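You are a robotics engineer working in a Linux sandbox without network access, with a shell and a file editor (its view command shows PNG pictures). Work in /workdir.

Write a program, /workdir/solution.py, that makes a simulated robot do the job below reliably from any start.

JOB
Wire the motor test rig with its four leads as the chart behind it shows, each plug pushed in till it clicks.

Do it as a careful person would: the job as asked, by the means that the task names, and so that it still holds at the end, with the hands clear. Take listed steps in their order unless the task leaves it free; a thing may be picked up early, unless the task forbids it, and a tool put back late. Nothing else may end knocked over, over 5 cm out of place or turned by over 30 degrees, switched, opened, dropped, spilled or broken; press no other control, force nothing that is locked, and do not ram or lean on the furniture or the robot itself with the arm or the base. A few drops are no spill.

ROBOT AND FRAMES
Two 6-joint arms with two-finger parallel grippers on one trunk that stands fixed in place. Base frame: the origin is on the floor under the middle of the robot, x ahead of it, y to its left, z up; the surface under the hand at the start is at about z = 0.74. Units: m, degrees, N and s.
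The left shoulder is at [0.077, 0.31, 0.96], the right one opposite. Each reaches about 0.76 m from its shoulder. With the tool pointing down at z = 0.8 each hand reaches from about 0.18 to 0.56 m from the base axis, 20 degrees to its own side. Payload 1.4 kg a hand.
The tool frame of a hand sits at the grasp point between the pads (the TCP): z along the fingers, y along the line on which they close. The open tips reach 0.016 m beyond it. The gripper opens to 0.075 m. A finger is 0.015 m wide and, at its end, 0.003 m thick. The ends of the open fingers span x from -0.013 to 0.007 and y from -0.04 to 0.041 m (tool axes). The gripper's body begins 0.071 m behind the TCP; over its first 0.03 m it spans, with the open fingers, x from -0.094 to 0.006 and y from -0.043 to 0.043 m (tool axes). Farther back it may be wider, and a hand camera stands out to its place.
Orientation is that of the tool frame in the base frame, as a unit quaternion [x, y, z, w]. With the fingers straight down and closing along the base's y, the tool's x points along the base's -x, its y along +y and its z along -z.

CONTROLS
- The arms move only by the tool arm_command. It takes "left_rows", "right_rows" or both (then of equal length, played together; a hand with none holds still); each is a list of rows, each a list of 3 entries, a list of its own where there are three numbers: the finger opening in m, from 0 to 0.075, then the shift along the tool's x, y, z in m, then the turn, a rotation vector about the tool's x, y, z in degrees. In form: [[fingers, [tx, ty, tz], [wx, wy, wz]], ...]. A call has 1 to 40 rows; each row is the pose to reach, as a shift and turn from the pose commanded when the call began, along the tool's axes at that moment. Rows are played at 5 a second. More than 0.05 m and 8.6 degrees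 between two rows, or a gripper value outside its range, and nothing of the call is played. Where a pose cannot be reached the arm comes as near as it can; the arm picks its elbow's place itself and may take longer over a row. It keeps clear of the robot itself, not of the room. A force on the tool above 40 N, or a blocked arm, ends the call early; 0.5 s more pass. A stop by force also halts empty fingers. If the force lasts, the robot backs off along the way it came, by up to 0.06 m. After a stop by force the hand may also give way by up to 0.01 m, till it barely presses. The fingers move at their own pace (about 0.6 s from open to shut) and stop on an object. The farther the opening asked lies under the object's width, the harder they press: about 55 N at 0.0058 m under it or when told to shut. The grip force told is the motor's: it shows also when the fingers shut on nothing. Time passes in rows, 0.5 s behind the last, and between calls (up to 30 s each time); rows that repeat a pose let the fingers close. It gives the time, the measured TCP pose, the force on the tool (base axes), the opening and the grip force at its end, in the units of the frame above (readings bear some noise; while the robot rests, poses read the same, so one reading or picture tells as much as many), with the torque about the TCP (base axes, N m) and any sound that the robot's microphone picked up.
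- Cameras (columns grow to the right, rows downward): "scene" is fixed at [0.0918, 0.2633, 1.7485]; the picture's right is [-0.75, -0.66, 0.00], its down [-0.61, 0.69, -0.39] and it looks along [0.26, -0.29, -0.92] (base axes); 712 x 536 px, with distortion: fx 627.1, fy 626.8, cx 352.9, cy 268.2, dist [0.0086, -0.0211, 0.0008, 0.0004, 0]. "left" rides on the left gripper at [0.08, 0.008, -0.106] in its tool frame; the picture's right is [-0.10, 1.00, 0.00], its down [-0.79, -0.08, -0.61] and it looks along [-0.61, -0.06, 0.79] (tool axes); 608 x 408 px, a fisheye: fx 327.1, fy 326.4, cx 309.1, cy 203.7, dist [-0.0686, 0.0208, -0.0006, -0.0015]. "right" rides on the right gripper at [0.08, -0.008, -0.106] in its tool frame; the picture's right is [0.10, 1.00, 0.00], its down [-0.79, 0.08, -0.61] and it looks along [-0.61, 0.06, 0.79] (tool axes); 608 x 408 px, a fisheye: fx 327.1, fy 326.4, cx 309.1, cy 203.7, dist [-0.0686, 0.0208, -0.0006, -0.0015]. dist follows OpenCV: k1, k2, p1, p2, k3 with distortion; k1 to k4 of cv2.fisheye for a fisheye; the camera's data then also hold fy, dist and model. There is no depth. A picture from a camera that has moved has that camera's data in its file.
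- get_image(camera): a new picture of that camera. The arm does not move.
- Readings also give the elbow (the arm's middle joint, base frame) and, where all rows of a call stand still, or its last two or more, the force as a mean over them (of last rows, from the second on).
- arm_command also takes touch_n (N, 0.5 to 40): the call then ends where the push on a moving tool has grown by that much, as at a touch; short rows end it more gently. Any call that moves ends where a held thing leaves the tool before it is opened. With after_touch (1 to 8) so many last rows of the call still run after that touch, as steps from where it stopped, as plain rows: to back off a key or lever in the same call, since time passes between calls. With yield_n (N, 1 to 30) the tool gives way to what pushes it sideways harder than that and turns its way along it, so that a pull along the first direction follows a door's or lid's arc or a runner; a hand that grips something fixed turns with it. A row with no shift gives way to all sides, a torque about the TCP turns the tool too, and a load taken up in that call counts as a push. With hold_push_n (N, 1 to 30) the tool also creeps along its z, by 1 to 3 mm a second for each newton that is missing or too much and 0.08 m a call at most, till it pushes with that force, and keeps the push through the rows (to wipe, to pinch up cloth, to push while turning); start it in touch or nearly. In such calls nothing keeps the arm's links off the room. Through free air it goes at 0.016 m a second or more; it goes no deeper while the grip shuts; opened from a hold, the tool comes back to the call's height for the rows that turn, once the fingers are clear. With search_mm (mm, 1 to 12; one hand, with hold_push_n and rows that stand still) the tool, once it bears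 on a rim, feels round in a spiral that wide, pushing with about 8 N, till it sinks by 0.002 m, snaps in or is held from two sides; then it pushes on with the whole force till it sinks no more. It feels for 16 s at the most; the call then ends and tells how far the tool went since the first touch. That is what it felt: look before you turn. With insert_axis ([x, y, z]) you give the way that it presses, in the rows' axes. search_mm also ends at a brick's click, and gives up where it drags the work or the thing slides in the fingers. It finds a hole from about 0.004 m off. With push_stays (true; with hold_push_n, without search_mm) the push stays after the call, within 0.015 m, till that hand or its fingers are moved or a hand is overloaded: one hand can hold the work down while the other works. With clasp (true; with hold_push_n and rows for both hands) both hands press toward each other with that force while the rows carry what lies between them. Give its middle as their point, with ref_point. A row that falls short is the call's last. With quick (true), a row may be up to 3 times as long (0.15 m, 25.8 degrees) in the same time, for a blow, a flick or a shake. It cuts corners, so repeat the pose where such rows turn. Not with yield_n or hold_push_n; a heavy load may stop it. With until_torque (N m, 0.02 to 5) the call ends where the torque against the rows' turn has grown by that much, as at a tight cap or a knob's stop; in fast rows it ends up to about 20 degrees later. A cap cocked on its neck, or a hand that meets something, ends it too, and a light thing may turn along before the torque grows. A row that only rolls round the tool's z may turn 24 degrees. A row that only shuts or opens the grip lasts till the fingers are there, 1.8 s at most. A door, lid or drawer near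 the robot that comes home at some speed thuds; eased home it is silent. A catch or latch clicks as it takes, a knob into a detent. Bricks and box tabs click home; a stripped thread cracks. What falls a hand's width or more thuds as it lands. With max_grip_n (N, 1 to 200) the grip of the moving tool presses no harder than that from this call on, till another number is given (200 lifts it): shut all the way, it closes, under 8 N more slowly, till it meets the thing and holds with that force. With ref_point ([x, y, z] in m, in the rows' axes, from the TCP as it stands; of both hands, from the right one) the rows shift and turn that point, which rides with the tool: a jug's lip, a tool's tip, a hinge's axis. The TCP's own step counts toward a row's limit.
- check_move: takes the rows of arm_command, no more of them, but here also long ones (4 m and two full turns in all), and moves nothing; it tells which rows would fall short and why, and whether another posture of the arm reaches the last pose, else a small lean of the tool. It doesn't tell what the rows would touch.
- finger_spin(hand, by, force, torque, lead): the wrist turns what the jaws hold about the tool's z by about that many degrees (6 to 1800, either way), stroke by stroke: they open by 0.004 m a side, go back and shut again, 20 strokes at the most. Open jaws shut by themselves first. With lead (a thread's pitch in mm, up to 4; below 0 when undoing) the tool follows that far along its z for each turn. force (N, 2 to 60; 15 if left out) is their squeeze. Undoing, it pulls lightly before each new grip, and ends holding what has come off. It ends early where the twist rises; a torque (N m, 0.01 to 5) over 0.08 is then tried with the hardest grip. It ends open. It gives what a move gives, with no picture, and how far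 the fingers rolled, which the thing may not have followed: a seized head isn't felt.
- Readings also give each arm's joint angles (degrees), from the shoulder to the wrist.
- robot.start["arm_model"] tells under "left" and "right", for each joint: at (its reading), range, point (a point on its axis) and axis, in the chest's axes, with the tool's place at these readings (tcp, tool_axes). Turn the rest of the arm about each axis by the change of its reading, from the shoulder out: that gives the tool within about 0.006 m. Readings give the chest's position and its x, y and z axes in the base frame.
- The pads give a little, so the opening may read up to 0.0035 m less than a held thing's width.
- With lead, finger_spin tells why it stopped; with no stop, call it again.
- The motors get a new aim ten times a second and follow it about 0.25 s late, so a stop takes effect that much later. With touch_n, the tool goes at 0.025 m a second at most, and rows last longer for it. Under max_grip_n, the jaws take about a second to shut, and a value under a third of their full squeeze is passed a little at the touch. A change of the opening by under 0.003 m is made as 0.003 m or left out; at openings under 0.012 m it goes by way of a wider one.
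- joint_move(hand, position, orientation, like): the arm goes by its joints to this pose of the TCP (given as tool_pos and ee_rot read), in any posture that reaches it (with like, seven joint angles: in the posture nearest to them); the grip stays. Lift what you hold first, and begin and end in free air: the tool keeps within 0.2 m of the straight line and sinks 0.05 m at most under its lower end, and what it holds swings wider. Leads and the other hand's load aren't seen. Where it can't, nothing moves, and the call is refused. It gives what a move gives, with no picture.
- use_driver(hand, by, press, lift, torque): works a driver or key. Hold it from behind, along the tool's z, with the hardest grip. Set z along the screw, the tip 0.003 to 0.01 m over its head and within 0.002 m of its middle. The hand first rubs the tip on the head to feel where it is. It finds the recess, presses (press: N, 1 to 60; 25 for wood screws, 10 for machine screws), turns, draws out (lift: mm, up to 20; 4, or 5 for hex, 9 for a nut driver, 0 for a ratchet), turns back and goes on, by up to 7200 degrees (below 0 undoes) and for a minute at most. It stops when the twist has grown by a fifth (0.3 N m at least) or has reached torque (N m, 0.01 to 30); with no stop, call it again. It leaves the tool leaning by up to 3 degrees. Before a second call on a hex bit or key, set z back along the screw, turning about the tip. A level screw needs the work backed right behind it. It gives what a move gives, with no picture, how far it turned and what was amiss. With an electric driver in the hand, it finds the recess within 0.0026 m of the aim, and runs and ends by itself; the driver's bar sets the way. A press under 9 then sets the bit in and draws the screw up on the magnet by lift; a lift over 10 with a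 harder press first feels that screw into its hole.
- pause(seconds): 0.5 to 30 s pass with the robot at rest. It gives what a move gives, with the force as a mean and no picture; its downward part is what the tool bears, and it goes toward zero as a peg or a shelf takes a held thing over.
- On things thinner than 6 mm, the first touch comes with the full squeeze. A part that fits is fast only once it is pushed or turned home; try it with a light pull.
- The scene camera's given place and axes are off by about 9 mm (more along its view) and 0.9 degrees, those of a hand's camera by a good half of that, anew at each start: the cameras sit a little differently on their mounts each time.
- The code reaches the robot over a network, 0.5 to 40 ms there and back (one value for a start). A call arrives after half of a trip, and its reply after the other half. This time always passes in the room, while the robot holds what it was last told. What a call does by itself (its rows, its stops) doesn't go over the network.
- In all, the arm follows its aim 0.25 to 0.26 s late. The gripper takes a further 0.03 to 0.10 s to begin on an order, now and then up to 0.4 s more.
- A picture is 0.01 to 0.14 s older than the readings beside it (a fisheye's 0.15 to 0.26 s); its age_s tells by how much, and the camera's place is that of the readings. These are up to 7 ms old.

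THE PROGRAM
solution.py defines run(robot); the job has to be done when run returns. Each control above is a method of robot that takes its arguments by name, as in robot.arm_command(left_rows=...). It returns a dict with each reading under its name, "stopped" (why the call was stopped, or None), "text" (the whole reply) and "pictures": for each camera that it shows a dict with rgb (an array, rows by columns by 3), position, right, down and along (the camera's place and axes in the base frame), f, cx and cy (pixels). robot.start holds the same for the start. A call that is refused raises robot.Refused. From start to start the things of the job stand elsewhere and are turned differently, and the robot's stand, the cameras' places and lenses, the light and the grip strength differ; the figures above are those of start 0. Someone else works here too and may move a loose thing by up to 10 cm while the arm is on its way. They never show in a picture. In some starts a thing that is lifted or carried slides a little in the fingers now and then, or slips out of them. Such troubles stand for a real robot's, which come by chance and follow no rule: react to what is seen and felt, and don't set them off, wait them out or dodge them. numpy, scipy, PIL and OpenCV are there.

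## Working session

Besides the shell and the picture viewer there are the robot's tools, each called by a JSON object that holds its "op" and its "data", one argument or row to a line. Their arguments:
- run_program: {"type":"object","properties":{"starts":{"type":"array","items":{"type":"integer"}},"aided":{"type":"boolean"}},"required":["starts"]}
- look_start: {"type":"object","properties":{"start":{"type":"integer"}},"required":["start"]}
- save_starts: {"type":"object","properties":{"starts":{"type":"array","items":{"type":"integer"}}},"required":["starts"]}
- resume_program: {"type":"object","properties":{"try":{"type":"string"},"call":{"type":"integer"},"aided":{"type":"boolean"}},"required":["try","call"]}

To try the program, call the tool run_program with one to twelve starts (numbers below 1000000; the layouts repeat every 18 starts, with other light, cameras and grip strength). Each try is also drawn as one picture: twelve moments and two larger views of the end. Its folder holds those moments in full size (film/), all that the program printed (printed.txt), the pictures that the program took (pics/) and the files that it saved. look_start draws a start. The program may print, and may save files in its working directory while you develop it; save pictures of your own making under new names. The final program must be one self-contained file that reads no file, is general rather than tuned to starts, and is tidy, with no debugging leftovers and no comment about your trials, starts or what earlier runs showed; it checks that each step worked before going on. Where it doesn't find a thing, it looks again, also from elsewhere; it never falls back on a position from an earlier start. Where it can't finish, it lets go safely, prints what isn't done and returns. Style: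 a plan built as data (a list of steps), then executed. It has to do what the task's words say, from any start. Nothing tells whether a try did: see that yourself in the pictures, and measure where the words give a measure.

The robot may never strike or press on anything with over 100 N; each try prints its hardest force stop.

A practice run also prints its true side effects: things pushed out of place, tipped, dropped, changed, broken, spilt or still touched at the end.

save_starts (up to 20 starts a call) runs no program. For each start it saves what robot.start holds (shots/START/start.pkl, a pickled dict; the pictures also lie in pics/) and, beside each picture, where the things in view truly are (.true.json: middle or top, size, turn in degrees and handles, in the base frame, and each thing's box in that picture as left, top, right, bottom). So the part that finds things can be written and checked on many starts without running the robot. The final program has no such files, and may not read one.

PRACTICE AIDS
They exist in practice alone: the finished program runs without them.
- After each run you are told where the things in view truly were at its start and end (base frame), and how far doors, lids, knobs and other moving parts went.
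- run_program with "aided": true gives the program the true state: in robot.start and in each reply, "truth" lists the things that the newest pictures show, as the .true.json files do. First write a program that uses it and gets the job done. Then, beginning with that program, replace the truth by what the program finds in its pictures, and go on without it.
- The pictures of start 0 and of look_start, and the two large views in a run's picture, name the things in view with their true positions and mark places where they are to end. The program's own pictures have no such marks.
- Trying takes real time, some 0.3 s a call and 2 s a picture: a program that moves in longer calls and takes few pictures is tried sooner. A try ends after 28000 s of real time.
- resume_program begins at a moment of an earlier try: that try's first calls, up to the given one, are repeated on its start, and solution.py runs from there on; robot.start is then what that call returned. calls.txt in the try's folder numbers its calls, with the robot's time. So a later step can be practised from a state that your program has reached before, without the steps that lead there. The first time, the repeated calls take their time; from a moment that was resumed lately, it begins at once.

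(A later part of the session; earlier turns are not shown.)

{"op": "run_program", "data": {
  "starts": [1012,1013,1014,1015,1016,1017,1018,1019,1020,1021,1022,1023]
}}

```text
start 1012: the program ran to its end; ended at 550 s after 305 calls; force stops 0; side effects: none; picture: runs/048_start1012/film.png
truly, at the start (base frame, m): red lead middle [0.269, 0.047, 0.743]; red lead plug middle [0.376, 0.066, 0.745], turned -95.0 degrees; red lead plug middle [0.37, 0.008, 0.745], turned -95.0 degrees; red lead middle [0.283, -0.194, 0.745]; red lead plug middle [0.388, -0.194, 0.746], turned -105.0 degrees; red lead plug middle [0.383, -0.228, 0.745], turned -94.0 degrees; blue lead middle [0.308, -0.118, 0.743]; blue lead plug middle [0.398, -0.051, 0.746], turned -66.0 degrees; blue lead plug middle [0.417, -0.105, 0.746], turned -70.0 degrees; black lead middle [0.271, 0.2, 0.743]; black lead plug middle [0.379, 0.209, 0.745], turned -100.0 degrees; black lead plug middle [0.368, 0.152, 0.745], turned -100.0 degrees; arm board middle [0.397, -0.425, 0.748], turned -90.0 degrees; orange motor arm middle [0.3, -0.423, 0.771], turned -88.0 degrees; blue motor arm middle [0.365, -0.423, 0.771], turned -89.0 degrees; orange motor arm middle [0.429, -0.423, 0.771], turned -91.0 degrees
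truly, at the end (base frame, m): red lead middle [0.377, 0.117, 0.769]; red lead plug middle [0.477, 0.185, 0.782], turned -89.0 degrees; red lead plug middle [0.477, 0.051, 0.782], turned -90.0 degrees; red lead middle [0.375, -0.052, 0.771]; red lead plug middle [0.477, 0.001, 0.782], turned -90.0 degrees; red lead plug middle [0.477, -0.104, 0.782], turned -90.0 degrees; blue lead middle [0.379, 0.029, 0.77]; blue lead plug middle [0.479, 0.11, 0.782], turned -90.0 degrees; blue lead plug middle [0.479, -0.054, 0.782], turned -90.0 degrees; black lead middle [0.374, -0.192, 0.77]; black lead plug middle [0.477, -0.154, 0.782], turned -90.0 degrees; black lead plug middle [0.477, -0.23, 0.782], turned -90.0 degrees; orange motor arm middle [0.3, -0.423, 0.771], turned -88.0 degrees; blue motor arm middle [0.365, -0.423, 0.771], turned -89.0 degrees; orange motor arm middle [0.429, -0.423, 0.771], turned -91.0 degrees; arm board middle [0.397, -0.425, 0.748], turned -90.0 degrees
Setback: the plug has swung round in the fingers
Setback: the plug has swung round in the fingers
All eight plugs have clicked home.

start 1013: the program ran to its end; ended at 597 s after 330 calls; force stops 0; side effects: none; picture: runs/048_start1013/film.png
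truly, at the start (base frame, m): red lead middle [0.292, -0.01, 0.745]; red lead plug middle [0.374, 0.062, 0.745], turned -64.0 degrees; red lead plug middle [0.398, 0.009, 0.746], turned -63.0 degrees; red lead middle [0.321, -0.177, 0.743]; red lead plug middle [0.426, -0.153, 0.745], turned -93.0 degrees; red lead plug middle [0.423, -0.211, 0.745], turned -93.0 degrees; blue lead middle [0.294, -0.075, 0.743]; blue lead plug middle [0.402, -0.051, 0.746], turned -93.0 degrees; blue lead plug middle [0.399, -0.109, 0.746], turned -93.0 degrees; black lead middle [0.311, 0.2, 0.743]; black lead plug middle [0.418, 0.212, 0.745], turned -99.0 degrees; black lead plug middle [0.409, 0.155, 0.745], turned -99.0 degrees; orange motor arm middle [0.3, -0.423, 0.771], turned -88.0 degrees; arm board middle [0.397, -0.425, 0.748], turned -90.0 degrees; blue motor arm middle [0.365, -0.423, 0.771], turned -89.0 degrees; orange motor arm middle [0.429, -0.423, 0.771], turned -91.0 degrees
truly, at the end (base frame, m): red lead middle [0.377, 0.118, 0.768]; red lead plug middle [0.477, 0.185, 0.782], turned -90.0 degrees; red lead plug middle [0.477, 0.051, 0.782], turned -90.0 degrees; red lead middle [0.375, -0.052, 0.771]; red lead plug middle [0.477, 0.001, 0.782], turned -90.0 degrees; red lead plug middle [0.477, -0.104, 0.782], turned -90.0 degrees; blue lead middle [0.379, 0.031, 0.77]; blue lead plug middle [0.479, 0.11, 0.782], turned -90.0 degrees; blue lead plug middle [0.479, -0.054, 0.782], turned -91.0 degrees; black lead middle [0.374, -0.191, 0.77]; black lead plug middle [0.477, -0.154, 0.782], turned -91.0 degrees; black lead plug middle [0.477, -0.23, 0.782], turned -90.0 degrees; orange motor arm middle [0.3, -0.423, 0.771], turned -88.0 degrees; blue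 motor arm middle [0.365, -0.423, 0.771], turned -89.0 degrees; orange motor arm middle [0.429, -0.423, 0.771], turned -91.0 degrees; arm board middle [0.397, -0.425, 0.748], turned -90.0 degrees
Setback: something keeps the fingers from getting down beside the plug
All eight plugs have clicked home.

start 1014: the program ran to its end; ended at 593 s after 323 calls; force stops 0; side effects: none; picture: runs/048_start1014/film.png
truly, at the start (base frame, m): red lead middle [0.317, 0.033, 0.743]; red lead plug middle [0.421, 0.064, 0.745], turned -89.0 degrees; red lead plug middle [0.422, 0.006, 0.745], turned -89.0 degrees; red lead middle [0.315, -0.234, 0.743]; red lead plug middle [0.422, -0.217, 0.745], turned -96.0 degrees; red lead plug middle [0.416, -0.275, 0.745], turned -96.0 degrees; blue lead middle [0.292, -0.096, 0.743]; blue lead plug middle [0.402, -0.08, 0.746], turned -97.0 degrees; blue lead plug middle [0.395, -0.138, 0.746], turned -97.0 degrees; black lead middle [0.296, 0.121, 0.743]; black lead plug middle [0.383, 0.187, 0.745], turned -69.0 degrees; black lead plug middle [0.404, 0.133, 0.745], turned -68.0 degrees; arm board middle [0.397, -0.425, 0.748], turned -90.0 degrees; orange motor arm middle [0.3, -0.423, 0.771], turned -88.0 degrees; blue motor arm middle [0.365, -0.423, 0.771], turned -89.0 degrees; orange motor arm middle [0.429, -0.423, 0.771], turned -91.0 degrees
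truly, at the end (base frame, m): red lead middle [0.377, 0.118, 0.768]; red lead plug middle [0.477, 0.185, 0.782], turned -90.0 degrees; red lead plug middle [0.477, 0.051, 0.782], turned -90.0 degrees; red lead middle [0.375, -0.052, 0.771]; red lead plug middle [0.477, 0.001, 0.782], turned -90.0 degrees; red lead plug middle [0.477, -0.104, 0.782], turned -90.0 degrees; blue lead middle [0.379, 0.03, 0.769]; blue lead plug middle [0.479, 0.11, 0.782], turned -90.0 degrees; blue lead plug middle [0.479, -0.054, 0.782], turned -90.0 degrees; black lead middle [0.374, -0.192, 0.77]; black lead plug middle [0.477, -0.154, 0.782], turned -90.0 degrees; black lead plug middle [0.477, -0.23, 0.782], turned -90.0 degrees; orange motor arm middle [0.3, -0.423, 0.771], turned -88.0 degrees; blue motor arm middle [0.365, -0.423, 0.771], turned -89.0 degrees; orange motor arm middle [0.429, -0.423, 0.771], turned -91.0 degrees; arm board middle [0.397, -0.425, 0.748], turned -90.0 degrees
Setback: the right arm was stopped
All eight plugs have clicked home.

start 1015: the program ran to its end; ended at 563 s after 317 calls; force stops 0; side effects: none; picture: runs/048_start1015/film.png
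truly, at the start (base frame, m): red lead middle [0.373, 0.008, 0.743]; red lead plug middle [0.458, 0.074, 0.745], turned -68.0 degrees; red lead plug middle [0.48, 0.021, 0.745], turned -68.0 degrees; red lead middle [0.334, -0.23, 0.743]; red lead plug middle [0.422, -0.168, 0.745], turned -70.0 degrees; red lead plug middle [0.442, -0.222, 0.745], turned -70.0 degrees; blue lead middle [0.346, -0.105, 0.743]; blue lead plug middle [0.44, -0.047, 0.746], turned -74.0 degrees; blue lead plug middle [0.456, -0.103, 0.746], turned -74.0 degrees; black lead middle [0.307, 0.13, 0.743]; black lead plug middle [0.397, 0.189, 0.745], turned -72.0 degrees; black lead plug middle [0.415, 0.134, 0.745], turned -72.0 degrees; orange motor arm middle [0.35, -0.423, 0.771], turned -88.0 degrees; arm board middle [0.447, -0.425, 0.748], turned -90.0 degrees; blue motor arm middle [0.415, -0.423, 0.771], turned -89.0 degrees; orange motor arm middle [0.479, -0.423, 0.771], turned -91.0 degrees
truly, at the end (base frame, m): red lead middle [0.427, 0.118, 0.768]; red lead plug middle [0.527, 0.185, 0.782], turned -90.0 degrees; red lead plug middle [0.527, 0.051, 0.782], turned -90.0 degrees; red lead middle [0.425, -0.052, 0.771]; red lead plug middle [0.527, 0.001, 0.782], turned -90.0 degrees; red lead plug middle [0.527, -0.104, 0.782], turned -90.0 degrees; blue lead middle [0.429, 0.029, 0.769]; blue lead plug middle [0.529, 0.11, 0.782], turned -90.0 degrees; blue lead plug middle [0.529, -0.054, 0.782], turned -90.0 degrees; black lead middle [0.424, -0.192, 0.771]; black lead plug middle [0.527, -0.154, 0.782], turned -90.0 degrees; black lead plug middle [0.527, -0.23, 0.782], turned -90.0 degrees; orange motor arm middle [0.35, -0.423, 0.771], turned -88.0 degrees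; blue motor arm middle [0.415, -0.423, 0.771], turned -89.0 degrees; arm board middle [0.447, -0.425, 0.748], turned -90.0 degrees; orange motor arm middle [0.479, -0.423, 0.771], turned -91.0 degrees
All eight plugs have clicked home.

start 1016: the program ran to its end; ended at 591 s after 316 calls; force stops 0; side effects: none; picture: runs/048_start1016/film.png
truly, at the start (base frame, m): red lead middle [0.272, -0.02, 0.743]; red lead plug middle [0.364, 0.035, 0.745], turned -76.0 degrees; red lead plug middle [0.381, -0.02, 0.745], turned -74.0 degrees; red lead middle [0.244, -0.191, 0.743]; red lead plug middle [0.349, -0.164, 0.745], turned -91.0 degrees; red lead plug middle [0.348, -0.222, 0.745], turned -91.0 degrees; blue lead middle [0.264, -0.101, 0.743]; blue lead plug middle [0.366, -0.077, 0.746], turned -94.0 degrees; blue lead plug middle [0.374, -0.125, 0.746], turned -88.0 degrees; black lead middle [0.291, 0.144, 0.743]; black lead plug middle [0.399, 0.15, 0.745], turned -103.0 degrees; black lead plug middle [0.387, 0.094, 0.745], turned -102.0 degrees; arm board middle [0.397, -0.425, 0.748], turned -90.0 degrees; orange motor arm middle [0.3, -0.423, 0.771], turned -88.0 degrees; blue motor arm middle [0.365, -0.423, 0.771], turned -89.0 degrees; orange motor arm middle [0.429, -0.423, 0.771], turned -91.0 degrees
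truly, at the end (base frame, m): red lead middle [0.377, 0.118, 0.768]; red lead plug middle [0.477, 0.185, 0.782], turned -90.0 degrees; red lead plug middle [0.477, 0.051, 0.782], turned -90.0 degrees; red lead middle [0.375, -0.052, 0.772]; red lead plug middle [0.477, 0.001, 0.782], turned -90.0 degrees; red lead plug middle [0.477, -0.104, 0.782], turned -90.0 degrees; blue lead middle [0.379, 0.03, 0.769]; blue lead plug middle [0.479, 0.11, 0.782], turned -90.0 degrees; blue lead plug middle [0.479, -0.054, 0.782], turned -90.0 degrees; black lead middle [0.374, -0.192, 0.77]; black lead plug middle [0.477, -0.154, 0.782], turned -90.0 degrees; black lead plug middle [0.477, -0.23, 0.782], turned -90.0 degrees; orange motor arm middle [0.3, -0.423, 0.771], turned -88.0 degrees; blue motor arm middle [0.365, -0.423, 0.771], turned -89.0 degrees; orange motor arm middle [0.429, -0.423, 0.771], turned -91.0 degrees; arm board middle [0.397, -0.425, 0.748], turned -90.0 degrees
All eight plugs have clicked home.

start 1017: the program ran to its end; ended at 546 s after 312 calls; force stops 0; side effects: none; picture: runs/048_start1017/film.png
truly, at the start (base frame, m): red lead middle [0.288, -0.011, 0.743]; red lead plug middle [0.382, 0.044, 0.745], turned -76.0 degrees; red lead plug middle [0.396, -0.012, 0.745], turned -75.0 degrees; red lead middle [0.28, -0.143, 0.745]; red lead plug middle [0.387, -0.161, 0.746], turned -115.0 degrees; red lead plug middle [0.36, -0.217, 0.745], turned -117.0 degrees; blue lead middle [0.307, -0.11, 0.743]; blue lead plug middle [0.405, -0.059, 0.746], turned -77.0 degrees; blue lead plug middle [0.418, -0.116, 0.746], turned -80.0 degrees; black lead middle [0.271, 0.136, 0.743]; black lead plug middle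 [0.361, 0.196, 0.745], turned -72.0 degrees; black lead plug middle [0.379, 0.141, 0.745], turned -72.0 degrees; arm board middle [0.397, -0.425, 0.748], turned -90.0 degrees; orange motor arm middle [0.3, -0.423, 0.771], turned -88.0 degrees; blue motor arm middle [0.365, -0.423, 0.771], turned -89.0 degrees; orange motor arm middle [0.429, -0.423, 0.771], turned -91.0 degrees
truly, at the end (base frame, m): red lead middle [0.377, 0.117, 0.769]; red lead plug middle [0.477, 0.185, 0.782], turned -89.0 degrees; red lead plug middle [0.477, 0.051, 0.782], turned -90.0 degrees; red lead middle [0.375, -0.052, 0.771]; red lead plug middle [0.477, 0.001, 0.782], turned -90.0 degrees; red lead plug middle [0.477, -0.104, 0.782], turned -90.0 degrees; blue lead middle [0.38, 0.03, 0.769]; blue lead plug middle [0.479, 0.11, 0.782], turned -90.0 degrees; blue lead plug middle [0.479, -0.054, 0.782], turned -90.0 degrees; black lead middle [0.374, -0.192, 0.77]; black lead plug middle [0.477, -0.154, 0.782], turned -90.0 degrees; black lead plug middle [0.477, -0.23, 0.782], turned -90.0 degrees; orange motor arm middle [0.3, -0.423, 0.771], turned -88.0 degrees; blue motor arm middle [0.365, -0.423, 0.771], turned -89.0 degrees; orange motor arm middle [0.429, -0.423, 0.771], turned -91.0 degrees; arm board middle [0.397, -0.425, 0.748], turned -90.0 degrees
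All eight plugs have clicked home.

start 1018: the program ran to its end; ended at 561 s after 300 calls; force stops 0; side effects: none; picture: runs/048_start1018/film.png
truly, at the start (base frame, m): red lead middle [0.272, -0.013, 0.743]; red lead plug middle [0.353, 0.059, 0.745], turned -64.0 degrees; red lead plug middle [0.379, 0.007, 0.745], turned -64.0 degrees; red lead middle [0.292, -0.268, 0.743]; red lead plug middle [0.392, -0.226, 0.745], turned -83.0 degrees; red lead plug middle [0.399, -0.283, 0.745], turned -83.0 degrees; blue lead middle [0.325, -0.114, 0.743]; blue lead plug middle [0.43, -0.078, 0.746], turned -86.0 degrees; blue lead plug middle [0.434, -0.136, 0.746], turned -86.0 degrees; black lead middle [0.307, 0.178, 0.743]; black lead plug middle [0.41, 0.21, 0.745], turned -88.0 degrees; black lead plug middle [0.412, 0.152, 0.745], turned -88.0 degrees; arm board middle [0.397, -0.425, 0.748], turned -90.0 degrees; orange motor arm middle [0.3, -0.423, 0.771], turned -88.0 degrees; blue motor arm middle [0.365, -0.423, 0.771], turned -89.0 degrees; orange motor arm middle [0.429, -0.423, 0.771], turned -91.0 degrees
truly, at the end (base frame, m): red lead middle [0.377, 0.117, 0.769]; red lead plug middle [0.477, 0.185, 0.782], turned -89.0 degrees; red lead plug middle [0.477, 0.051, 0.782], turned -90.0 degrees; red lead middle [0.375, -0.052, 0.772]; red lead plug middle [0.477, 0.001, 0.782], turned -90.0 degrees; red lead plug middle [0.477, -0.104, 0.782], turned -90.0 degrees; blue lead middle [0.379, 0.03, 0.769]; blue lead plug middle [0.479, 0.11, 0.782], turned -90.0 degrees; blue lead plug middle [0.479, -0.054, 0.782], turned -90.0 degrees; black lead middle [0.374, -0.192, 0.77]; black lead plug middle [0.477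, -0.154, 0.782], turned -90.0 degrees; black lead plug middle [0.477, -0.23, 0.782], turned -90.0 degrees; orange motor arm middle [0.3, -0.423, 0.771], turned -88.0 degrees; blue motor arm middle [0.365, -0.423, 0.771], turned -89.0 degrees; orange motor arm middle [0.429, -0.423, 0.771], turned -91.0 degrees; arm board middle [0.397, -0.425, 0.748], turned -90.0 degrees
All eight plugs have clicked home.

start 1019: the program ran to its end; ended at 558 s after 305 calls; force stops 0; side effects: none; picture: runs/048_start1019/film.png
truly, at the start (base frame, m): red lead middle [0.308, 0.076, 0.743]; red lead plug middle [0.418, 0.061, 0.745], turned -119.0 degrees; red lead plug middle [0.39, 0.01, 0.745], turned -119.0 degrees; red lead middle [0.299, -0.231, 0.743]; red lead plug middle [0.407, -0.237, 0.745], turned -109.0 degrees; red lead plug middle [0.389, -0.292, 0.745], turned -109.0 degrees; blue lead middle [0.292, -0.078, 0.743]; blue lead plug middle [0.395, -0.037, 0.746], turned -83.0 degrees; blue lead plug middle [0.402, -0.094, 0.746], turned -83.0 degrees; black lead middle [0.24, 0.156, 0.743]; black lead plug middle [0.347, 0.175, 0.745], turned -96.0 degrees; black lead plug middle [0.341, 0.117, 0.745], turned -96.0 degrees; arm board middle [0.397, -0.425, 0.748], turned -90.0 degrees; orange motor arm middle [0.3, -0.423, 0.771], turned -88.0 degrees; blue motor arm middle [0.365, -0.423, 0.771], turned -89.0 degrees; orange motor arm middle [0.429, -0.423, 0.771], turned -91.0 degrees
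truly, at the end (base frame, m): red lead middle [0.377, 0.112, 0.769]; red lead plug middle [0.477, 0.185, 0.782], turned -90.0 degrees; red lead plug middle [0.477, 0.051, 0.782], turned -90.0 degrees; red lead middle [0.375, -0.052, 0.771]; red lead plug middle [0.477, 0.001, 0.782], turned -90.0 degrees; red lead plug middle [0.477, -0.104, 0.782], turned -90.0 degrees; blue lead middle [0.379, 0.03, 0.77]; blue lead plug middle [0.479, 0.11, 0.782], turned -90.0 degrees; blue lead plug middle [0.479, -0.054, 0.782], turned -90.0 degrees; black lead middle [0.374, -0.192, 0.77]; black lead plug middle [0.477, -0.154, 0.782], turned -90.0 degrees; black lead plug middle [0.477, -0.23, 0.782], turned -90.0 degrees; orange motor arm middle [0.3, -0.423, 0.771], turned -88.0 degrees; blue motor arm middle [0.365, -0.423, 0.771], turned -89.0 degrees; orange motor arm middle [0.429, -0.423, 0.771], turned -91.0 degrees; arm board middle [0.397, -0.425, 0.748], turned -90.0 degrees
Setback: the right arm was stopped
All eight plugs have clicked home.

start 1020: the program ran to its end; ended at 532 s after 296 calls; force stops 0; side effects: none; picture: runs/048_start1020/film.png
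truly, at the start (base frame, m): red lead middle [0.304, -0.005, 0.743]; red lead plug middle [0.397, 0.048, 0.745], turned -75.0 degrees; red lead plug middle [0.411, -0.004, 0.745], turned -74.0 degrees; red lead middle [0.263, -0.217, 0.743]; red lead plug middle [0.369, -0.194, 0.745], turned -93.0 degrees; red lead plug middle [0.366, -0.251, 0.745], turned -93.0 degrees; blue lead middle [0.333, -0.088, 0.743]; blue lead plug middle [0.438, -0.052, 0.746], turned -81.0 degrees; blue lead plug middle [0.441, -0.109, 0.746], turned -88.0 degrees; black lead middle [0.302, 0.156, 0.743]; black lead plug middle [0.408, 0.176, 0.745], turned -95.0 degrees; black lead plug middle [0.403, 0.118, 0.745], turned -95.0 degrees; arm board middle [0.397, -0.425, 0.748], turned -90.0 degrees; orange motor arm middle [0.3, -0.423, 0.771], turned -88.0 degrees; blue motor arm middle [0.365, -0.423, 0.771], turned -89.0 degrees; orange motor arm middle [0.429, -0.423, 0.771], turned -91.0 degrees
truly, at the end (base frame, m): red lead middle [0.377, 0.118, 0.768]; red lead plug middle [0.477, 0.185, 0.782], turned -90.0 degrees; red lead plug middle [0.477, 0.051, 0.782], turned -90.0 degrees; red lead middle [0.375, -0.052, 0.771]; red lead plug middle [0.477, 0.001, 0.782], turned -90.0 degrees; red lead plug middle [0.477, -0.104, 0.782], turned -90.0 degrees; blue lead middle [0.379, 0.03, 0.769]; blue lead plug middle [0.479, 0.11, 0.782], turned -90.0 degrees; blue lead plug middle [0.479, -0.054, 0.782], turned -90.0 degrees; black lead middle [0.374, -0.192, 0.77]; black lead plug middle [0.477, -0.154, 0.782], turned -90.0 degrees; black lead plug middle [0.477, -0.23, 0.782], turned -90.0 degrees; orange motor arm middle [0.3, -0.423, 0.771], turned -88.0 degrees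; blue motor arm middle [0.365, -0.423, 0.771], turned -89.0 degrees; orange motor arm middle [0.429, -0.423, 0.771], turned -91.0 degrees; arm board middle [0.397, -0.425, 0.748], turned -90.0 degrees
All eight plugs have clicked home.

start 1021: the program ran to its end; ended at 579 s after 320 calls; force stops 0; side effects: none; picture: runs/048_start1021/film.png
truly, at the start (base frame, m): red lead middle [0.324, 0.015, 0.745]; red lead plug middle [0.427, 0.044, 0.745], turned -90.0 degrees; red lead plug middle [0.429, -0.013, 0.746], turned -90.0 degrees; red lead middle [0.256, -0.24, 0.743]; red lead plug middle [0.353, -0.192, 0.745], turned -80.0 degrees; red lead plug middle [0.364, -0.249, 0.745], turned -80.0 degrees; blue lead middle [0.303, -0.042, 0.743]; blue lead plug middle [0.411, -0.068, 0.746], turned -118.0 degrees; blue lead plug middle [0.383, -0.119, 0.746], turned -119.0 degrees; black lead middle [0.285, 0.135, 0.743]; black lead plug middle [0.392, 0.146, 0.745], turned -100.0 degrees; black lead plug middle [0.383, 0.089, 0.745], turned -100.0 degrees; arm board middle [0.397, -0.425, 0.748], turned -90.0 degrees; orange motor arm middle [0.3, -0.423, 0.771], turned -88.0 degrees; blue motor arm middle [0.365, -0.423, 0.771], turned -89.0 degrees; orange motor arm middle [0.429, -0.423, 0.771], turned -91.0 degrees
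truly, at the end (base frame, m): red lead middle [0.377, 0.118, 0.769]; red lead plug middle [0.477, 0.185, 0.782], turned -90.0 degrees; red lead plug middle [0.477, 0.051, 0.782], turned -90.0 degrees; red lead middle [0.375, -0.052, 0.771]; red lead plug middle [0.477, 0.001, 0.782], turned -90.0 degrees; red lead plug middle [0.477, -0.104, 0.782], turned -90.0 degrees; blue lead middle [0.379, 0.03, 0.77]; blue lead plug middle [0.479, 0.11, 0.782], turned -90.0 degrees; blue lead plug middle [0.479, -0.054, 0.782], turned -91.0 degrees; black lead middle [0.374, -0.192, 0.77]; black lead plug middle [0.477, -0.154, 0.782], turned -90.0 degrees; black lead plug middle [0.477, -0.23, 0.782], turned -90.0 degrees; orange motor arm middle [0.3, -0.423, 0.771], turned -88.0 degrees; blue motor arm middle [0.365, -0.423, 0.771], turned -89.0 degrees; orange motor arm middle [0.429, -0.423, 0.771], turned -91.0 degrees; arm board middle [0.397, -0.425, 0.748], turned -90.0 degrees
All eight plugs have clicked home.

start 1022: the program ran to its end; ended at 584 s after 322 calls; force stops 0; side effects: none; picture: runs/048_start1022/film.png
truly, at the start (base frame, m): red lead middle [0.305, 0.035, 0.743]; red lead plug middle [0.411, 0.058, 0.745], turned -93.0 degrees; red lead plug middle [0.408, 0.0, 0.745], turned -93.0 degrees; red lead middle [0.285, -0.252, 0.743]; red lead plug middle [0.354, -0.169, 0.745], turned -55.0 degrees; red lead plug middle [0.387, -0.216, 0.745], turned -55.0 degrees; blue lead middle [0.319, -0.124, 0.743]; blue lead plug middle [0.419, -0.077, 0.746], turned -80.0 degrees; blue lead plug middle [0.429, -0.134, 0.746], turned -80.0 degrees; black lead middle [0.328, 0.19, 0.743]; black lead plug middle [0.428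, 0.23, 0.745], turned -84.0 degrees; black lead plug middle [0.434, 0.173, 0.745], turned -84.0 degrees; arm board middle [0.397, -0.425, 0.748], turned -90.0 degrees; orange motor arm middle [0.3, -0.423, 0.771], turned -88.0 degrees; blue motor arm middle [0.365, -0.423, 0.771], turned -89.0 degrees; orange motor arm middle [0.429, -0.423, 0.771], turned -91.0 degrees
truly, at the end (base frame, m): red lead middle [0.377, 0.118, 0.768]; red lead plug middle [0.477, 0.185, 0.782], turned -90.0 degrees; red lead plug middle [0.477, 0.051, 0.782], turned -90.0 degrees; red lead middle [0.375, -0.053, 0.771]; red lead plug middle [0.477, 0.001, 0.782], turned -90.0 degrees; red lead plug middle [0.477, -0.104, 0.782], turned -90.0 degrees; blue lead middle [0.38, 0.03, 0.769]; blue lead plug middle [0.479, 0.11, 0.782], turned -90.0 degrees; blue lead plug middle [0.479, -0.054, 0.782], turned -90.0 degrees; black lead middle [0.374, -0.192, 0.77]; black lead plug middle [0.477, -0.154, 0.782], turned -90.0 degrees; black lead plug middle [0.477, -0.23, 0.782], turned -90.0 degrees; orange motor arm middle [0.3, -0.423, 0.771], turned -88.0 degrees; blue motor arm middle [0.365, -0.423, 0.771], turned -89.0 degrees; orange motor arm middle [0.429, -0.423, 0.771], turned -91.0 degrees; arm board middle [0.397, -0.425, 0.748], turned -90.0 degrees
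All eight plugs have clicked home.

start 1023: the program ran to its end; ended at 526 s after 283 calls; force stops 0; side effects: none; picture: runs/048_start1023/film.png
truly, at the start (base frame, m): red lead middle [0.293, 0.036, 0.743]; red lead plug middle [0.402, 0.041, 0.745], turned -103.0 degrees; red lead plug middle [0.387, -0.015, 0.745], turned -102.0 degrees; red lead middle [0.311, -0.257, 0.743]; red lead plug middle [0.409, -0.211, 0.745], turned -80.0 degrees; red lead plug middle [0.419, -0.268, 0.745], turned -80.0 degrees; blue lead middle [0.312, -0.074, 0.743]; blue lead plug middle [0.422, -0.089, 0.746], turned -113.0 degrees; blue lead plug middle [0.399, -0.142, 0.746], turned -113.0 degrees; black lead middle [0.295, 0.139, 0.743]; black lead plug middle [0.383, 0.2, 0.745], turned -72.0 degrees; black lead plug middle [0.404, 0.146, 0.745], turned -71.0 degrees; arm board middle [0.397, -0.425, 0.748], turned -90.0 degrees; orange motor arm middle [0.3, -0.423, 0.771], turned -88.0 degrees; blue motor arm middle [0.365, -0.423, 0.771], turned -89.0 degrees; orange motor arm middle [0.429, -0.423, 0.771], turned -91.0 degrees
truly, at the end (base frame, m): red lead middle [0.377, 0.118, 0.769]; red lead plug middle [0.477, 0.185, 0.782], turned -89.0 degrees; red lead plug middle [0.477, 0.051, 0.782], turned -90.0 degrees; red lead middle [0.375, -0.052, 0.772]; red lead plug middle [0.477, 0.001, 0.782], turned -90.0 degrees; red lead plug middle [0.477, -0.104, 0.782], turned -90.0 degrees; blue lead middle [0.379, 0.03, 0.77]; blue lead plug middle [0.479, 0.11, 0.782], turned -90.0 degrees; blue lead plug middle [0.479, -0.054, 0.782], turned -90.0 degrees; black lead middle [0.374, -0.191, 0.771]; black lead plug middle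 [0.477, -0.154, 0.782], turned -91.0 degrees; black lead plug middle [0.477, -0.23, 0.782], turned -90.0 degrees; orange motor arm middle [0.3, -0.423, 0.771], turned -88.0 degrees; blue motor arm middle [0.365, -0.423, 0.771], turned -89.0 degrees; orange motor arm middle [0.429, -0.423, 0.771], turned -91.0 degrees; arm board middle [0.397, -0.425, 0.748], turned -90.0 degrees
All eight plugs have clicked home.
```

View /workdir/runs/048_start1019/film.png

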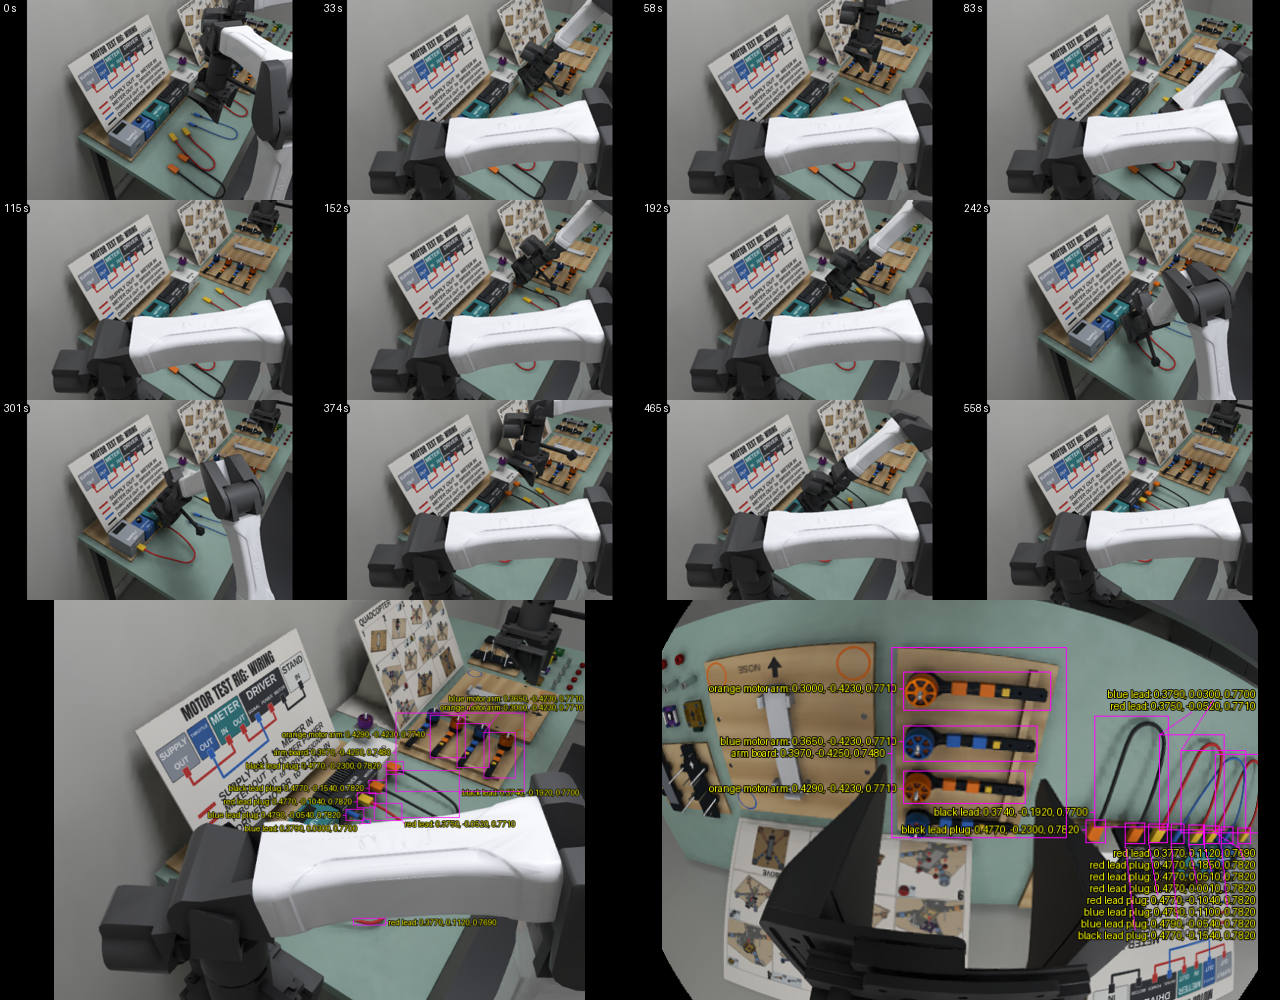

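```bash
sed -n 520,1130p /workdir/solution.py | cut -c1-121 | head -330
```

```text
BLUE = Kind("blue", hue=(-121, 22, 0.33), cord_hue=(-121, 22, 0.3), round=True,
            body=(0.028, 0.012, 0.012), nose=(0.014, 0.0035, 0.0035), rounding=(0.0005, 0.0015))
BLACK = Kind("black", hue=(30, 16, 0.42), cord_hue=None, round=False,
             body=(0.028, 0.021, 0.0108), nose=(0.010, 0.018, 0.006), rounding=(0.001, 0.0007))
KINDS = (RED, BLUE, BLACK)
SLEEVE = 0.008
EDGE_NOISE = 1.2
LYING_DOUBT = spread((7, 7, 6), (0.005, 0.005, 0.0035))


@lru_cache(None)
def plug_parts(kind):
    """Body, nose and the cord's sleeve."""
    (length, width, height), (nose, nose_width, nose_height) = kind.body, kind.nose
    body_round, nose_round = kind.rounding
    sleeve = rod([(-length, 0.004), (-length - SLEEVE, 0.003)])
    if kind.round:
        return [rod([(x, width / 2 - body_round) for x in (body_round - length, -body_round)], body_round),
                rod([(x, nose_width / 2 - nose_round) for x in (0, nose - nose_round)], nose_round), sleeve]
    return [block((-length, 0), (-width / 2, width / 2), (-height / 2, height / 2), body_round),
            block((-0.002, nose), (-nose_width / 2, nose_width / 2), (-nose_height / 2, nose_height / 2), nose_round),
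            sleeve]


def tint(rgb, hue):
    """How strongly pixels have this hue: 0 not at all, 1 as strongly as is usual."""
    angle, width, usual = hue
    a, b = rgb[..., 0] - rgb[..., 1], rgb[..., 1] - rgb[..., 2]
    off = (np.degrees(np.arctan2(b, a)) - angle + 180) % 360 - 180
    return np.exp(-(off / width) ** 4) * np.hypot(a, b) / (rgb.max(axis=-1) + 12) / usual


def likeness(rgb, hue):
    return np.clip(2 * tint(rgb, hue) - 0.7, 0, 1)


def plug_edges(view, camera, kind, place, hand):
    """The visible outline of a plug's coloured part: points, their pixels, outward normals and share of the outline.

    `hand` is None, or the opening of the fingers that hold the plug.
    """
    parts, eye = plug_parts(kind), apply(inverse(place), camera[:3, 3])
    points, tangents, outline, part = showing_edges(parts, eye, 0.001)
    pixels, normals = edge_normals(view, inverse(camera) @ place, points, tangents)
    if kind.round:
        use = outline & (part == 0)
    else:
        beyond = points + 0.05 * unit(points - eye)
        use = outline & ((part == 0) & ~parts[1].hides(eye, beyond) | (part == 1) & ~parts[0].hides(eye, beyond))
    if hand is None:
        use &= view.shows(pixels)
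    else:
        use &= ~np.any([piece.hides(camera[:3, 3], apply(place, points), -0.0003)
                        for piece in gripper(round(hand, 4))[:4]], axis=0)
    lengths = np.linalg.norm(view.project(apply(place, points + 0.001 * tangents), camera) - pixels, axis=1)
    return points[use], pixels[use], normals[use], lengths[use]


def rough_plug(view, camera, kind, guess, cover, hand=None):
    """Search round the guess for the pose at which the plug's outline parts its colour from the rest."""
    points, _, normals, lengths = plug_edges(view, camera, kind, guess, hand)
    if len(points) < 10:
        return guess
    image = cv2.GaussianBlur(np.minimum(tint(view.rgb, kind.hue), 1), (0, 0), 1.5)

    def costs(steps):
        turned = np.einsum("nij,pj->npi", Rotation.from_rotvec(steps[:, :3]).as_matrix() @ guess[:3, :3], points)
        pixels = view.project(turned + guess[:3, 3] + steps[:, None, 3:], camera)
        return (sample(image, pixels + 2.5 * normals) - sample(image, pixels - 2.5 * normals)) @ lengths / lengths.sum()

    return nudged(guess, search(costs, cover, 0.002, 500, 30)[0])


def plug_evidence(view, camera, kind, place, reach, hand):
    """The plug's edge points, the pixels where they are found, the edges' normals and how much each one counts."""
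    points, pixels, normals, lengths = plug_edges(view, camera, kind, place, hand)
    if not len(points):
        return points, pixels, normals, lengths

    def liking(inner, outer):
        inside, outside = tint(inner, kind.hue), tint(outer, kind.hue)
        return np.clip(2.5 * inside - 0.4, 0, 1) * np.clip(0.35 + 2 * (inside - outside), 0.1, 1)

    offsets, clarity = edge_offsets(view, pixels, normals, reach, liking)
    weights = np.clip(clarity / 8 - 0.3, 0, 1) * np.sqrt(lengths / 2.5)
    return points, pixels + normals * offsets[:, None], normals, weights


def edge_errors(view, camera, guess, step, points, found, normals):
    """How far out of the found edges a plug's points lie after this step.

    Blur makes a plug look a little larger or smaller than it is; that is the step's seventh entry, in pixels.
    """
    pixels = view.project(apply(nudged(guess, step[:6]), points), camera)
    return ((pixels - found) * normals).sum(1, keepdims=True) + step[6]


def fine_plug(view, camera, kind, guess, cover, place, hand=None):
    """Refine `place` on the plug's edges: pose, covariance, and the share of the edges that agree with it."""
    for reach in (5, 3, 2, 2):
        *edges, weight = plug_evidence(view, camera, kind, place, reach, hand)
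        if weight.sum() < 5:
            return guess, cover, 0.0
        step, rest = fit(lambda step: edge_errors(view, camera, guess, step, *edges) * weight[:, None] / EDGE_NOISE,
                         np.r_[difference(place, guess), 0], block_diag(cover, 0.4 ** 2), 0.3 * reach / EDGE_NOISE)
        place = nudged(guess, step[:6])
    errors = edge_errors(view, camera, guess, step, *edges)[:, 0]
    return place, rest[:6, :6], float(np.mean((weight > 0.15) & (np.abs(errors) < 0.8)))


def fit_held(view, mount, kind, taken, opening):
    """A picture says little about a held plug's distance, so that is left nearly as it is in the pose `taken`.

    Sheen can take the colour off the plug's top, so a fit that explains only its rear face counts for less.
    """
    ray, axes = unit(taken[:3, 3] - mount[:3, 3]), taken[:3, :3]
    across, cover = np.eye(3) - np.outer(ray, ray), spread((1 if kind.round else 6, 5, 1.5), (0.003, 0.0007, 0.003))
    cover[:3, :3] = axes @ cover[:3, :3] @ axes.T
    cover[3:, 3:] = across @ cover[3:, 3:] @ across + 0.0015 ** 2 * np.outer(ray, ray)
    hits = []
    for start in (taken, rough_plug(view, mount, kind, taken, cover, opening)):
        place, _, share = fine_plug(view, mount, kind, taken, cover, start, opening)
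        over_top = apply(inverse(place), mount[:3, 3])[2] - kind.body[2] / 2
        hits.append((place, share * (1 if over_top > 0.005 else 0.6)))
    return max(hits, key=lambda hit: hit[1])


def find_held(view, mount, kind, taken, opening):
    """A plug that was gripped in the pose `taken` (tool frame) may have swung round between the pads since.

    Gives that pose brought up to date, the pose as it is seen, and the share of the plug's edges that agree with it.
    """
    best = (taken, *fit_held(view, mount, kind, taken, opening))
    if best[2] > 0.8:
        return best
    swung = [pose(turn("y", angle), PINCH) @ pose(None, -PINCH) @ taken
             for angle in (-12, 12, -24, 24, -36, 36, -50, 50)]
    other = max(((guess, *fit_held(view, mount, kind, guess, opening)) for guess in swung), key=lambda hit: hit[2])
    return other if other[2] > best[2] + 0.1 else best


def hidden_share(view, kind, place):
    """How much of the top of a held flat plug is hidden by something of another colour."""
    top = [[(along * -kind.body[0], across * kind.body[1], kind.body[2] / 2) for along in np.linspace(0.3, 0.95, 6)]
           for across in np.linspace(-0.42, 0.42, 15)]
    return float(np.mean(sample(tint(view.rgb, kind.hue), view.project(apply(place, top))) < 0.15))


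def shows_socket(view, home):
    return view.shows(view.project(apply(home, list(product((0, -0.02, -0.045), (-0.012, 0.012), (0,)))))).all()


def find_seated(view, kind, home):
    """The step by which a plug is drawn or swung out of its pose `home` in a socket; None if there is no plug."""
    points, _, normals, lengths = plug_edges(view, view.pose, kind, home, None)
    rear = points[:, 0] < -0.012
    steps = np.array([(0, 0, swing, -gap, -0.008 * swing, 0, 0)
                      for swing, gap in product(np.radians(np.arange(-15, 16, 3)), np.arange(-0.001, 0.016, 0.001))])
    colour = np.minimum(tint(view.rgb, kind.hue) * view.rgb.max(axis=-1) / np.median(view.grey), 1)
    pixels = view.project(np.array([apply(nudged(home, step[:6]), points[rear]) for step in steps]))
    contrast = sample(colour, pixels - 1.5 * normals[rear]) - sample(colour, pixels + 1.5 * normals[rear])
    scores = np.average(contrast, axis=1, weights=lengths[rear])
    if scores.max() < 0.3:
        return None
    step = steps[scores.argmax()]
    for reach in (3, 2, 2):
        points, found, normals, weight = plug_evidence(view, view.pose, kind, nudged(home, step[:6]), reach, None)
        weight = (weight * (points[:, 0] < -0.012) / 0.6)[:, None]
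        step = fit(lambda step: edge_errors(view, view.pose, home, step, points, found, normals) * weight, step,
                   block_diag(spread((1, 1.5, 8), (0.004, 0.001, 0.0003)), 0.3 ** 2), 0.5 * reach)[0]
    return step[:6]


def silhouette(view, parts, place, grow=0):
    mask = np.zeros(view.grey.shape, np.uint8)
    for part in parts:
        cv2.fillConvexPoly(mask, part.cover(view, inverse(view.pose) @ place), 1)
    return cv2.dilate(mask, np.ones((2 * grow + 1, 2 * grow + 1))) > 0


def cord_likeness(view, kind):
    """How much each pixel looks like this kind's cord; a black one is whatever is dull and much darker than around."""
    if kind.cord_hue:
        return likeness(view.rgb, kind.cord_hue)
    around = cv2.medianBlur(np.clip(view.grey, 0, 255).astype(np.uint8), 25) + 12.0
    dark = np.clip(2.5 * np.log(around / (view.grey + 12)) - 0.7, 0, 1)
    return (dark * np.exp(-(tones(view.rgb)[..., :2] ** 2).sum(-1) / 0.47 ** 2)).astype(np.float32)


def lying(kind, x, y, heading, level=0.0):
    """The pose of a plug that lies flat on this level with the middle of its body at this place."""
    return pose(turn("z", heading), (x, y, level + kind.body[2] / 2)) @ pose(None, (kind.body[0] / 2, 0, 0))


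def best_lying(view, kind, colour, cord, spots, level):
    """Of all headings and these pixels for its middle, the one that fits a plug best: score and pose."""
    middle = view.on_level(spots.mean(axis=0), level + kind.body[2] / 2)[0]
    shifts = (spots - view.project(middle))[:, None]
    tail = np.outer(np.arange(-0.052, -0.037, 0.002), (1, 0, 0))
    best = (0.0, None)
    for heading in range(0, 360, 12):
        place = lying(kind, *middle[:2], heading, level)
        eye = apply(inverse(place), view.pose[:3, 3])
        points, tangents, outline, part = showing_edges(plug_parts(kind), eye, 0.003)
        use = outline & (part <= (0 if kind.round else 1))
        pixels, normals = edge_normals(view, inverse(view.pose) @ place, points[use], tangents[use])
        inner, outer = (sample(colour, pixels + way * 1.8 * normals + shifts) for way in (-1, 1))
        scores = (inner - 0.6 * outer).mean(1) + 0.25 * sample(cord, view.project(apply(place, tail)) + shifts).mean(1)
        if scores.max() > best[0]:
            found = view.on_level(spots[scores.argmax()], middle[2])[0]
            best = (scores.max(), lying(kind, *found[:2], heading, level))
    return best


def find_plugs(view, kind, region, level=0.0):
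    """The plugs of a kind in this region of a picture, about so high up: score, pose and covariance, best first."""
    colour = likeness(view.rgb, kind.hue) * region
    cord = cv2.dilate(cord_likeness(view, kind), np.ones((3, 3)))
    found = []
    while len(found) < 6:
        depth = cv2.distanceTransform((colour > 0.5).astype(np.uint8), cv2.DIST_L2, 3)
        _, deepest, _, peak = cv2.minMaxLoc(depth)
        if deepest < 2.8:
            break
        blobs = cv2.connectedComponents((depth > 0.55 * deepest).astype(np.uint8))[1]
        blob = blobs == blobs[peak[::-1]]
        spots = np.argwhere(blob)[:, ::-1].astype(float)
        score, place = best_lying(view, kind, colour, cord, spots[::1 + len(spots) // 500], level)
        if score > 0.5:
            place, doubt, _ = fine_plug(view, view.pose, kind, place, LYING_DOUBT * (6 if level else 1), place)
            found.append((score, place, doubt))
            blob = silhouette(view, plug_parts(kind), place, 1)
        colour[blob] = 0
        colour[peak[::-1]] = 0
    return sorted(found, key=lambda hit: -hit[0])


# ---------------------------------------------------------------- the cords

CORD_LENGTH, STRIDE = 0.343, 0.006
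BENDS = np.radians(np.arange(-24, 25, 8))  # how a cord may turn from one stride to the next


def cord_end(view, place, level):
    """Where the cord leaves a plug and which way it runs, as that appears on this level: x, y and heading."""
    a, b = view.on_level(view.project(apply(place, [(-0.038, 0, 0), (-0.048, 0, 0)])), level)
    return np.r_[a[:2], np.arctan2(b[1] - a[1], b[0] - a[0])]


def cord_links(view, kind, start, goals):
    """How clearly a smooth cord of the right length runs from one plug to each of the others; 0 where none is seen.

    The likeliest ways are followed stride by stride. Where the picture shows nothing, a stride counts for nothing.
    """
    tolls = np.interp(cv2.GaussianBlur(cord_likeness(view, kind), (0, 0), 1.0), (0, 0.5, 1), (2, 0.6, -0.8))
    level = 0.8 * start[2, 3]
    ends = np.array([cord_end(view, goal, level) for goal in goals])
    ways = np.array([(*cord_end(view, start, level) + (0, 0, swing), (swing / 0.3) ** 2)
                     for swing in np.arange(-0.6, 0.61, 0.1)])
    best = np.zeros(len(goals))
    for length in np.arange(STRIDE, 1.15 * CORD_LENGTH, STRIDE):
        x, y, heading, cost = ways.T[..., None]
        heading = heading + BENDS
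        x, y = x + STRIDE * np.cos(heading), y + STRIDE * np.sin(heading)
        pixels = view.project(np.dstack([x, y, np.full_like(x, level)]))
        cost = cost + sample(tolls, pixels) * view.shows(pixels) + (BENDS / 0.35) ** 2
        ways = np.dstack([x, y, heading, cost]).reshape(-1, 4)[np.argsort(cost, axis=None)]
        bins = np.rint(ways[:, :3] / (0.003, 0.003, 0.14)) @ (1e6, 1e3, 1)
        ways = ways[np.sort(np.unique(bins, return_index=True)[1])[:2000]]
        miss = ways[:, None, :3] - ends
        arrival = ways[:, 3:] + (miss[..., :2] ** 2).sum(-1) / 0.006 ** 2 + 6 * (1 + np.cos(miss[..., 2]))
        best = np.maximum(best, -arrival.min(axis=0) - ((length - CORD_LENGTH) / 0.012) ** 2)
    return best


# ---------------------------------------------------------------- the arms

LEAST_ELBOW = 20  # a little below this the arm is straight, and beyond that its elbow would fold the wrong way


class Chain:
    """An arm's kinematics over its six joints, in the base frame; angles in degrees."""

    def __init__(self, model, chest):
        self.chest = chest
        self.moving = [i for i, axis in enumerate(model["axis"]) if np.linalg.norm(axis) > 0.5]
        self.rest = np.array(model["at"])[self.moving]
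        self.limits = np.array(model["range"])[self.moving]
        self.limits[2, 0] = LEAST_ELBOW
        self.points = apply(chest, model["point"])[self.moving]
        axes = np.array(model["axis"])[self.moving] @ chest[:3, :3].T
        self.axes = axes / np.linalg.norm(axes, axis=1, keepdims=True)
        tool_axes = Rotation.from_matrix(np.array(model["tool_axes"]).T).as_matrix()
        self.tool = chest @ pose(tool_axes, model["tcp"])

    def unfold(self, angles):
        """The tool's pose, and each joint's axis and a point on it."""
        frame, axes, points = np.eye(4), [], []
        for point, axis, angle in zip(self.points, self.axes, np.radians(angles - self.rest)):
            axes.append(frame[:3, :3] @ axis)
            points.append(apply(frame, point))
            rotation = rotation_of(axis * angle)
            frame = frame @ pose(rotation, point - rotation @ point)
        return frame @ self.tool, axes, points

    def forward(self, angles):
        """The tool's pose, and how it turns and shifts with each joint (per degree)."""
        tool, axes, points = self.unfold(angles)
        return tool, np.radians(np.c_[axes, np.cross(axes, tool[:3, 3] - points)].T)

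    def body_room(self, angles):
        """How far the wrist and the hand's camera are from meeting the beam that carries the shoulders."""
        tool, _, points = self.unfold(angles)
        offsets = apply(inverse(self.chest), [points[4], apply(tool, (0.079, 0, -0.125))]) - (0.127, 0, -0.138)
        return (np.hypot(offsets[:, 0], offsets[:, 2]) - (0.159, 0.061)).min()

    def solve(self, goal, start, margins=0.0):
        """Joint angles in range that reach the goal, or else its place rather than its turn; and whether they do."""
        low, high = self.limits[:, 0] + margins, self.limits[:, 1] - margins
        angles, weight = np.clip(start, low, high), np.array([0.04, 0.04, 0.04, 1, 1, 1])
        for _ in range(40):
            tool, slopes = self.forward(angles)
            error, free = difference(goal, tool), np.ones(6, bool)
            if np.abs(error).max() < 3e-5:
                return angles, True
            for _ in range(3):
                weighted = slopes * weight[:, None] * free
                step = np.linalg.solve(weighted.T @ weighted + 1e-10 * np.eye(6), weighted.T @ (error * weight))
                free &= np.where(step > 0, angles < high, angles > low)
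            if np.abs(step * free).max() < 1e-4:
```

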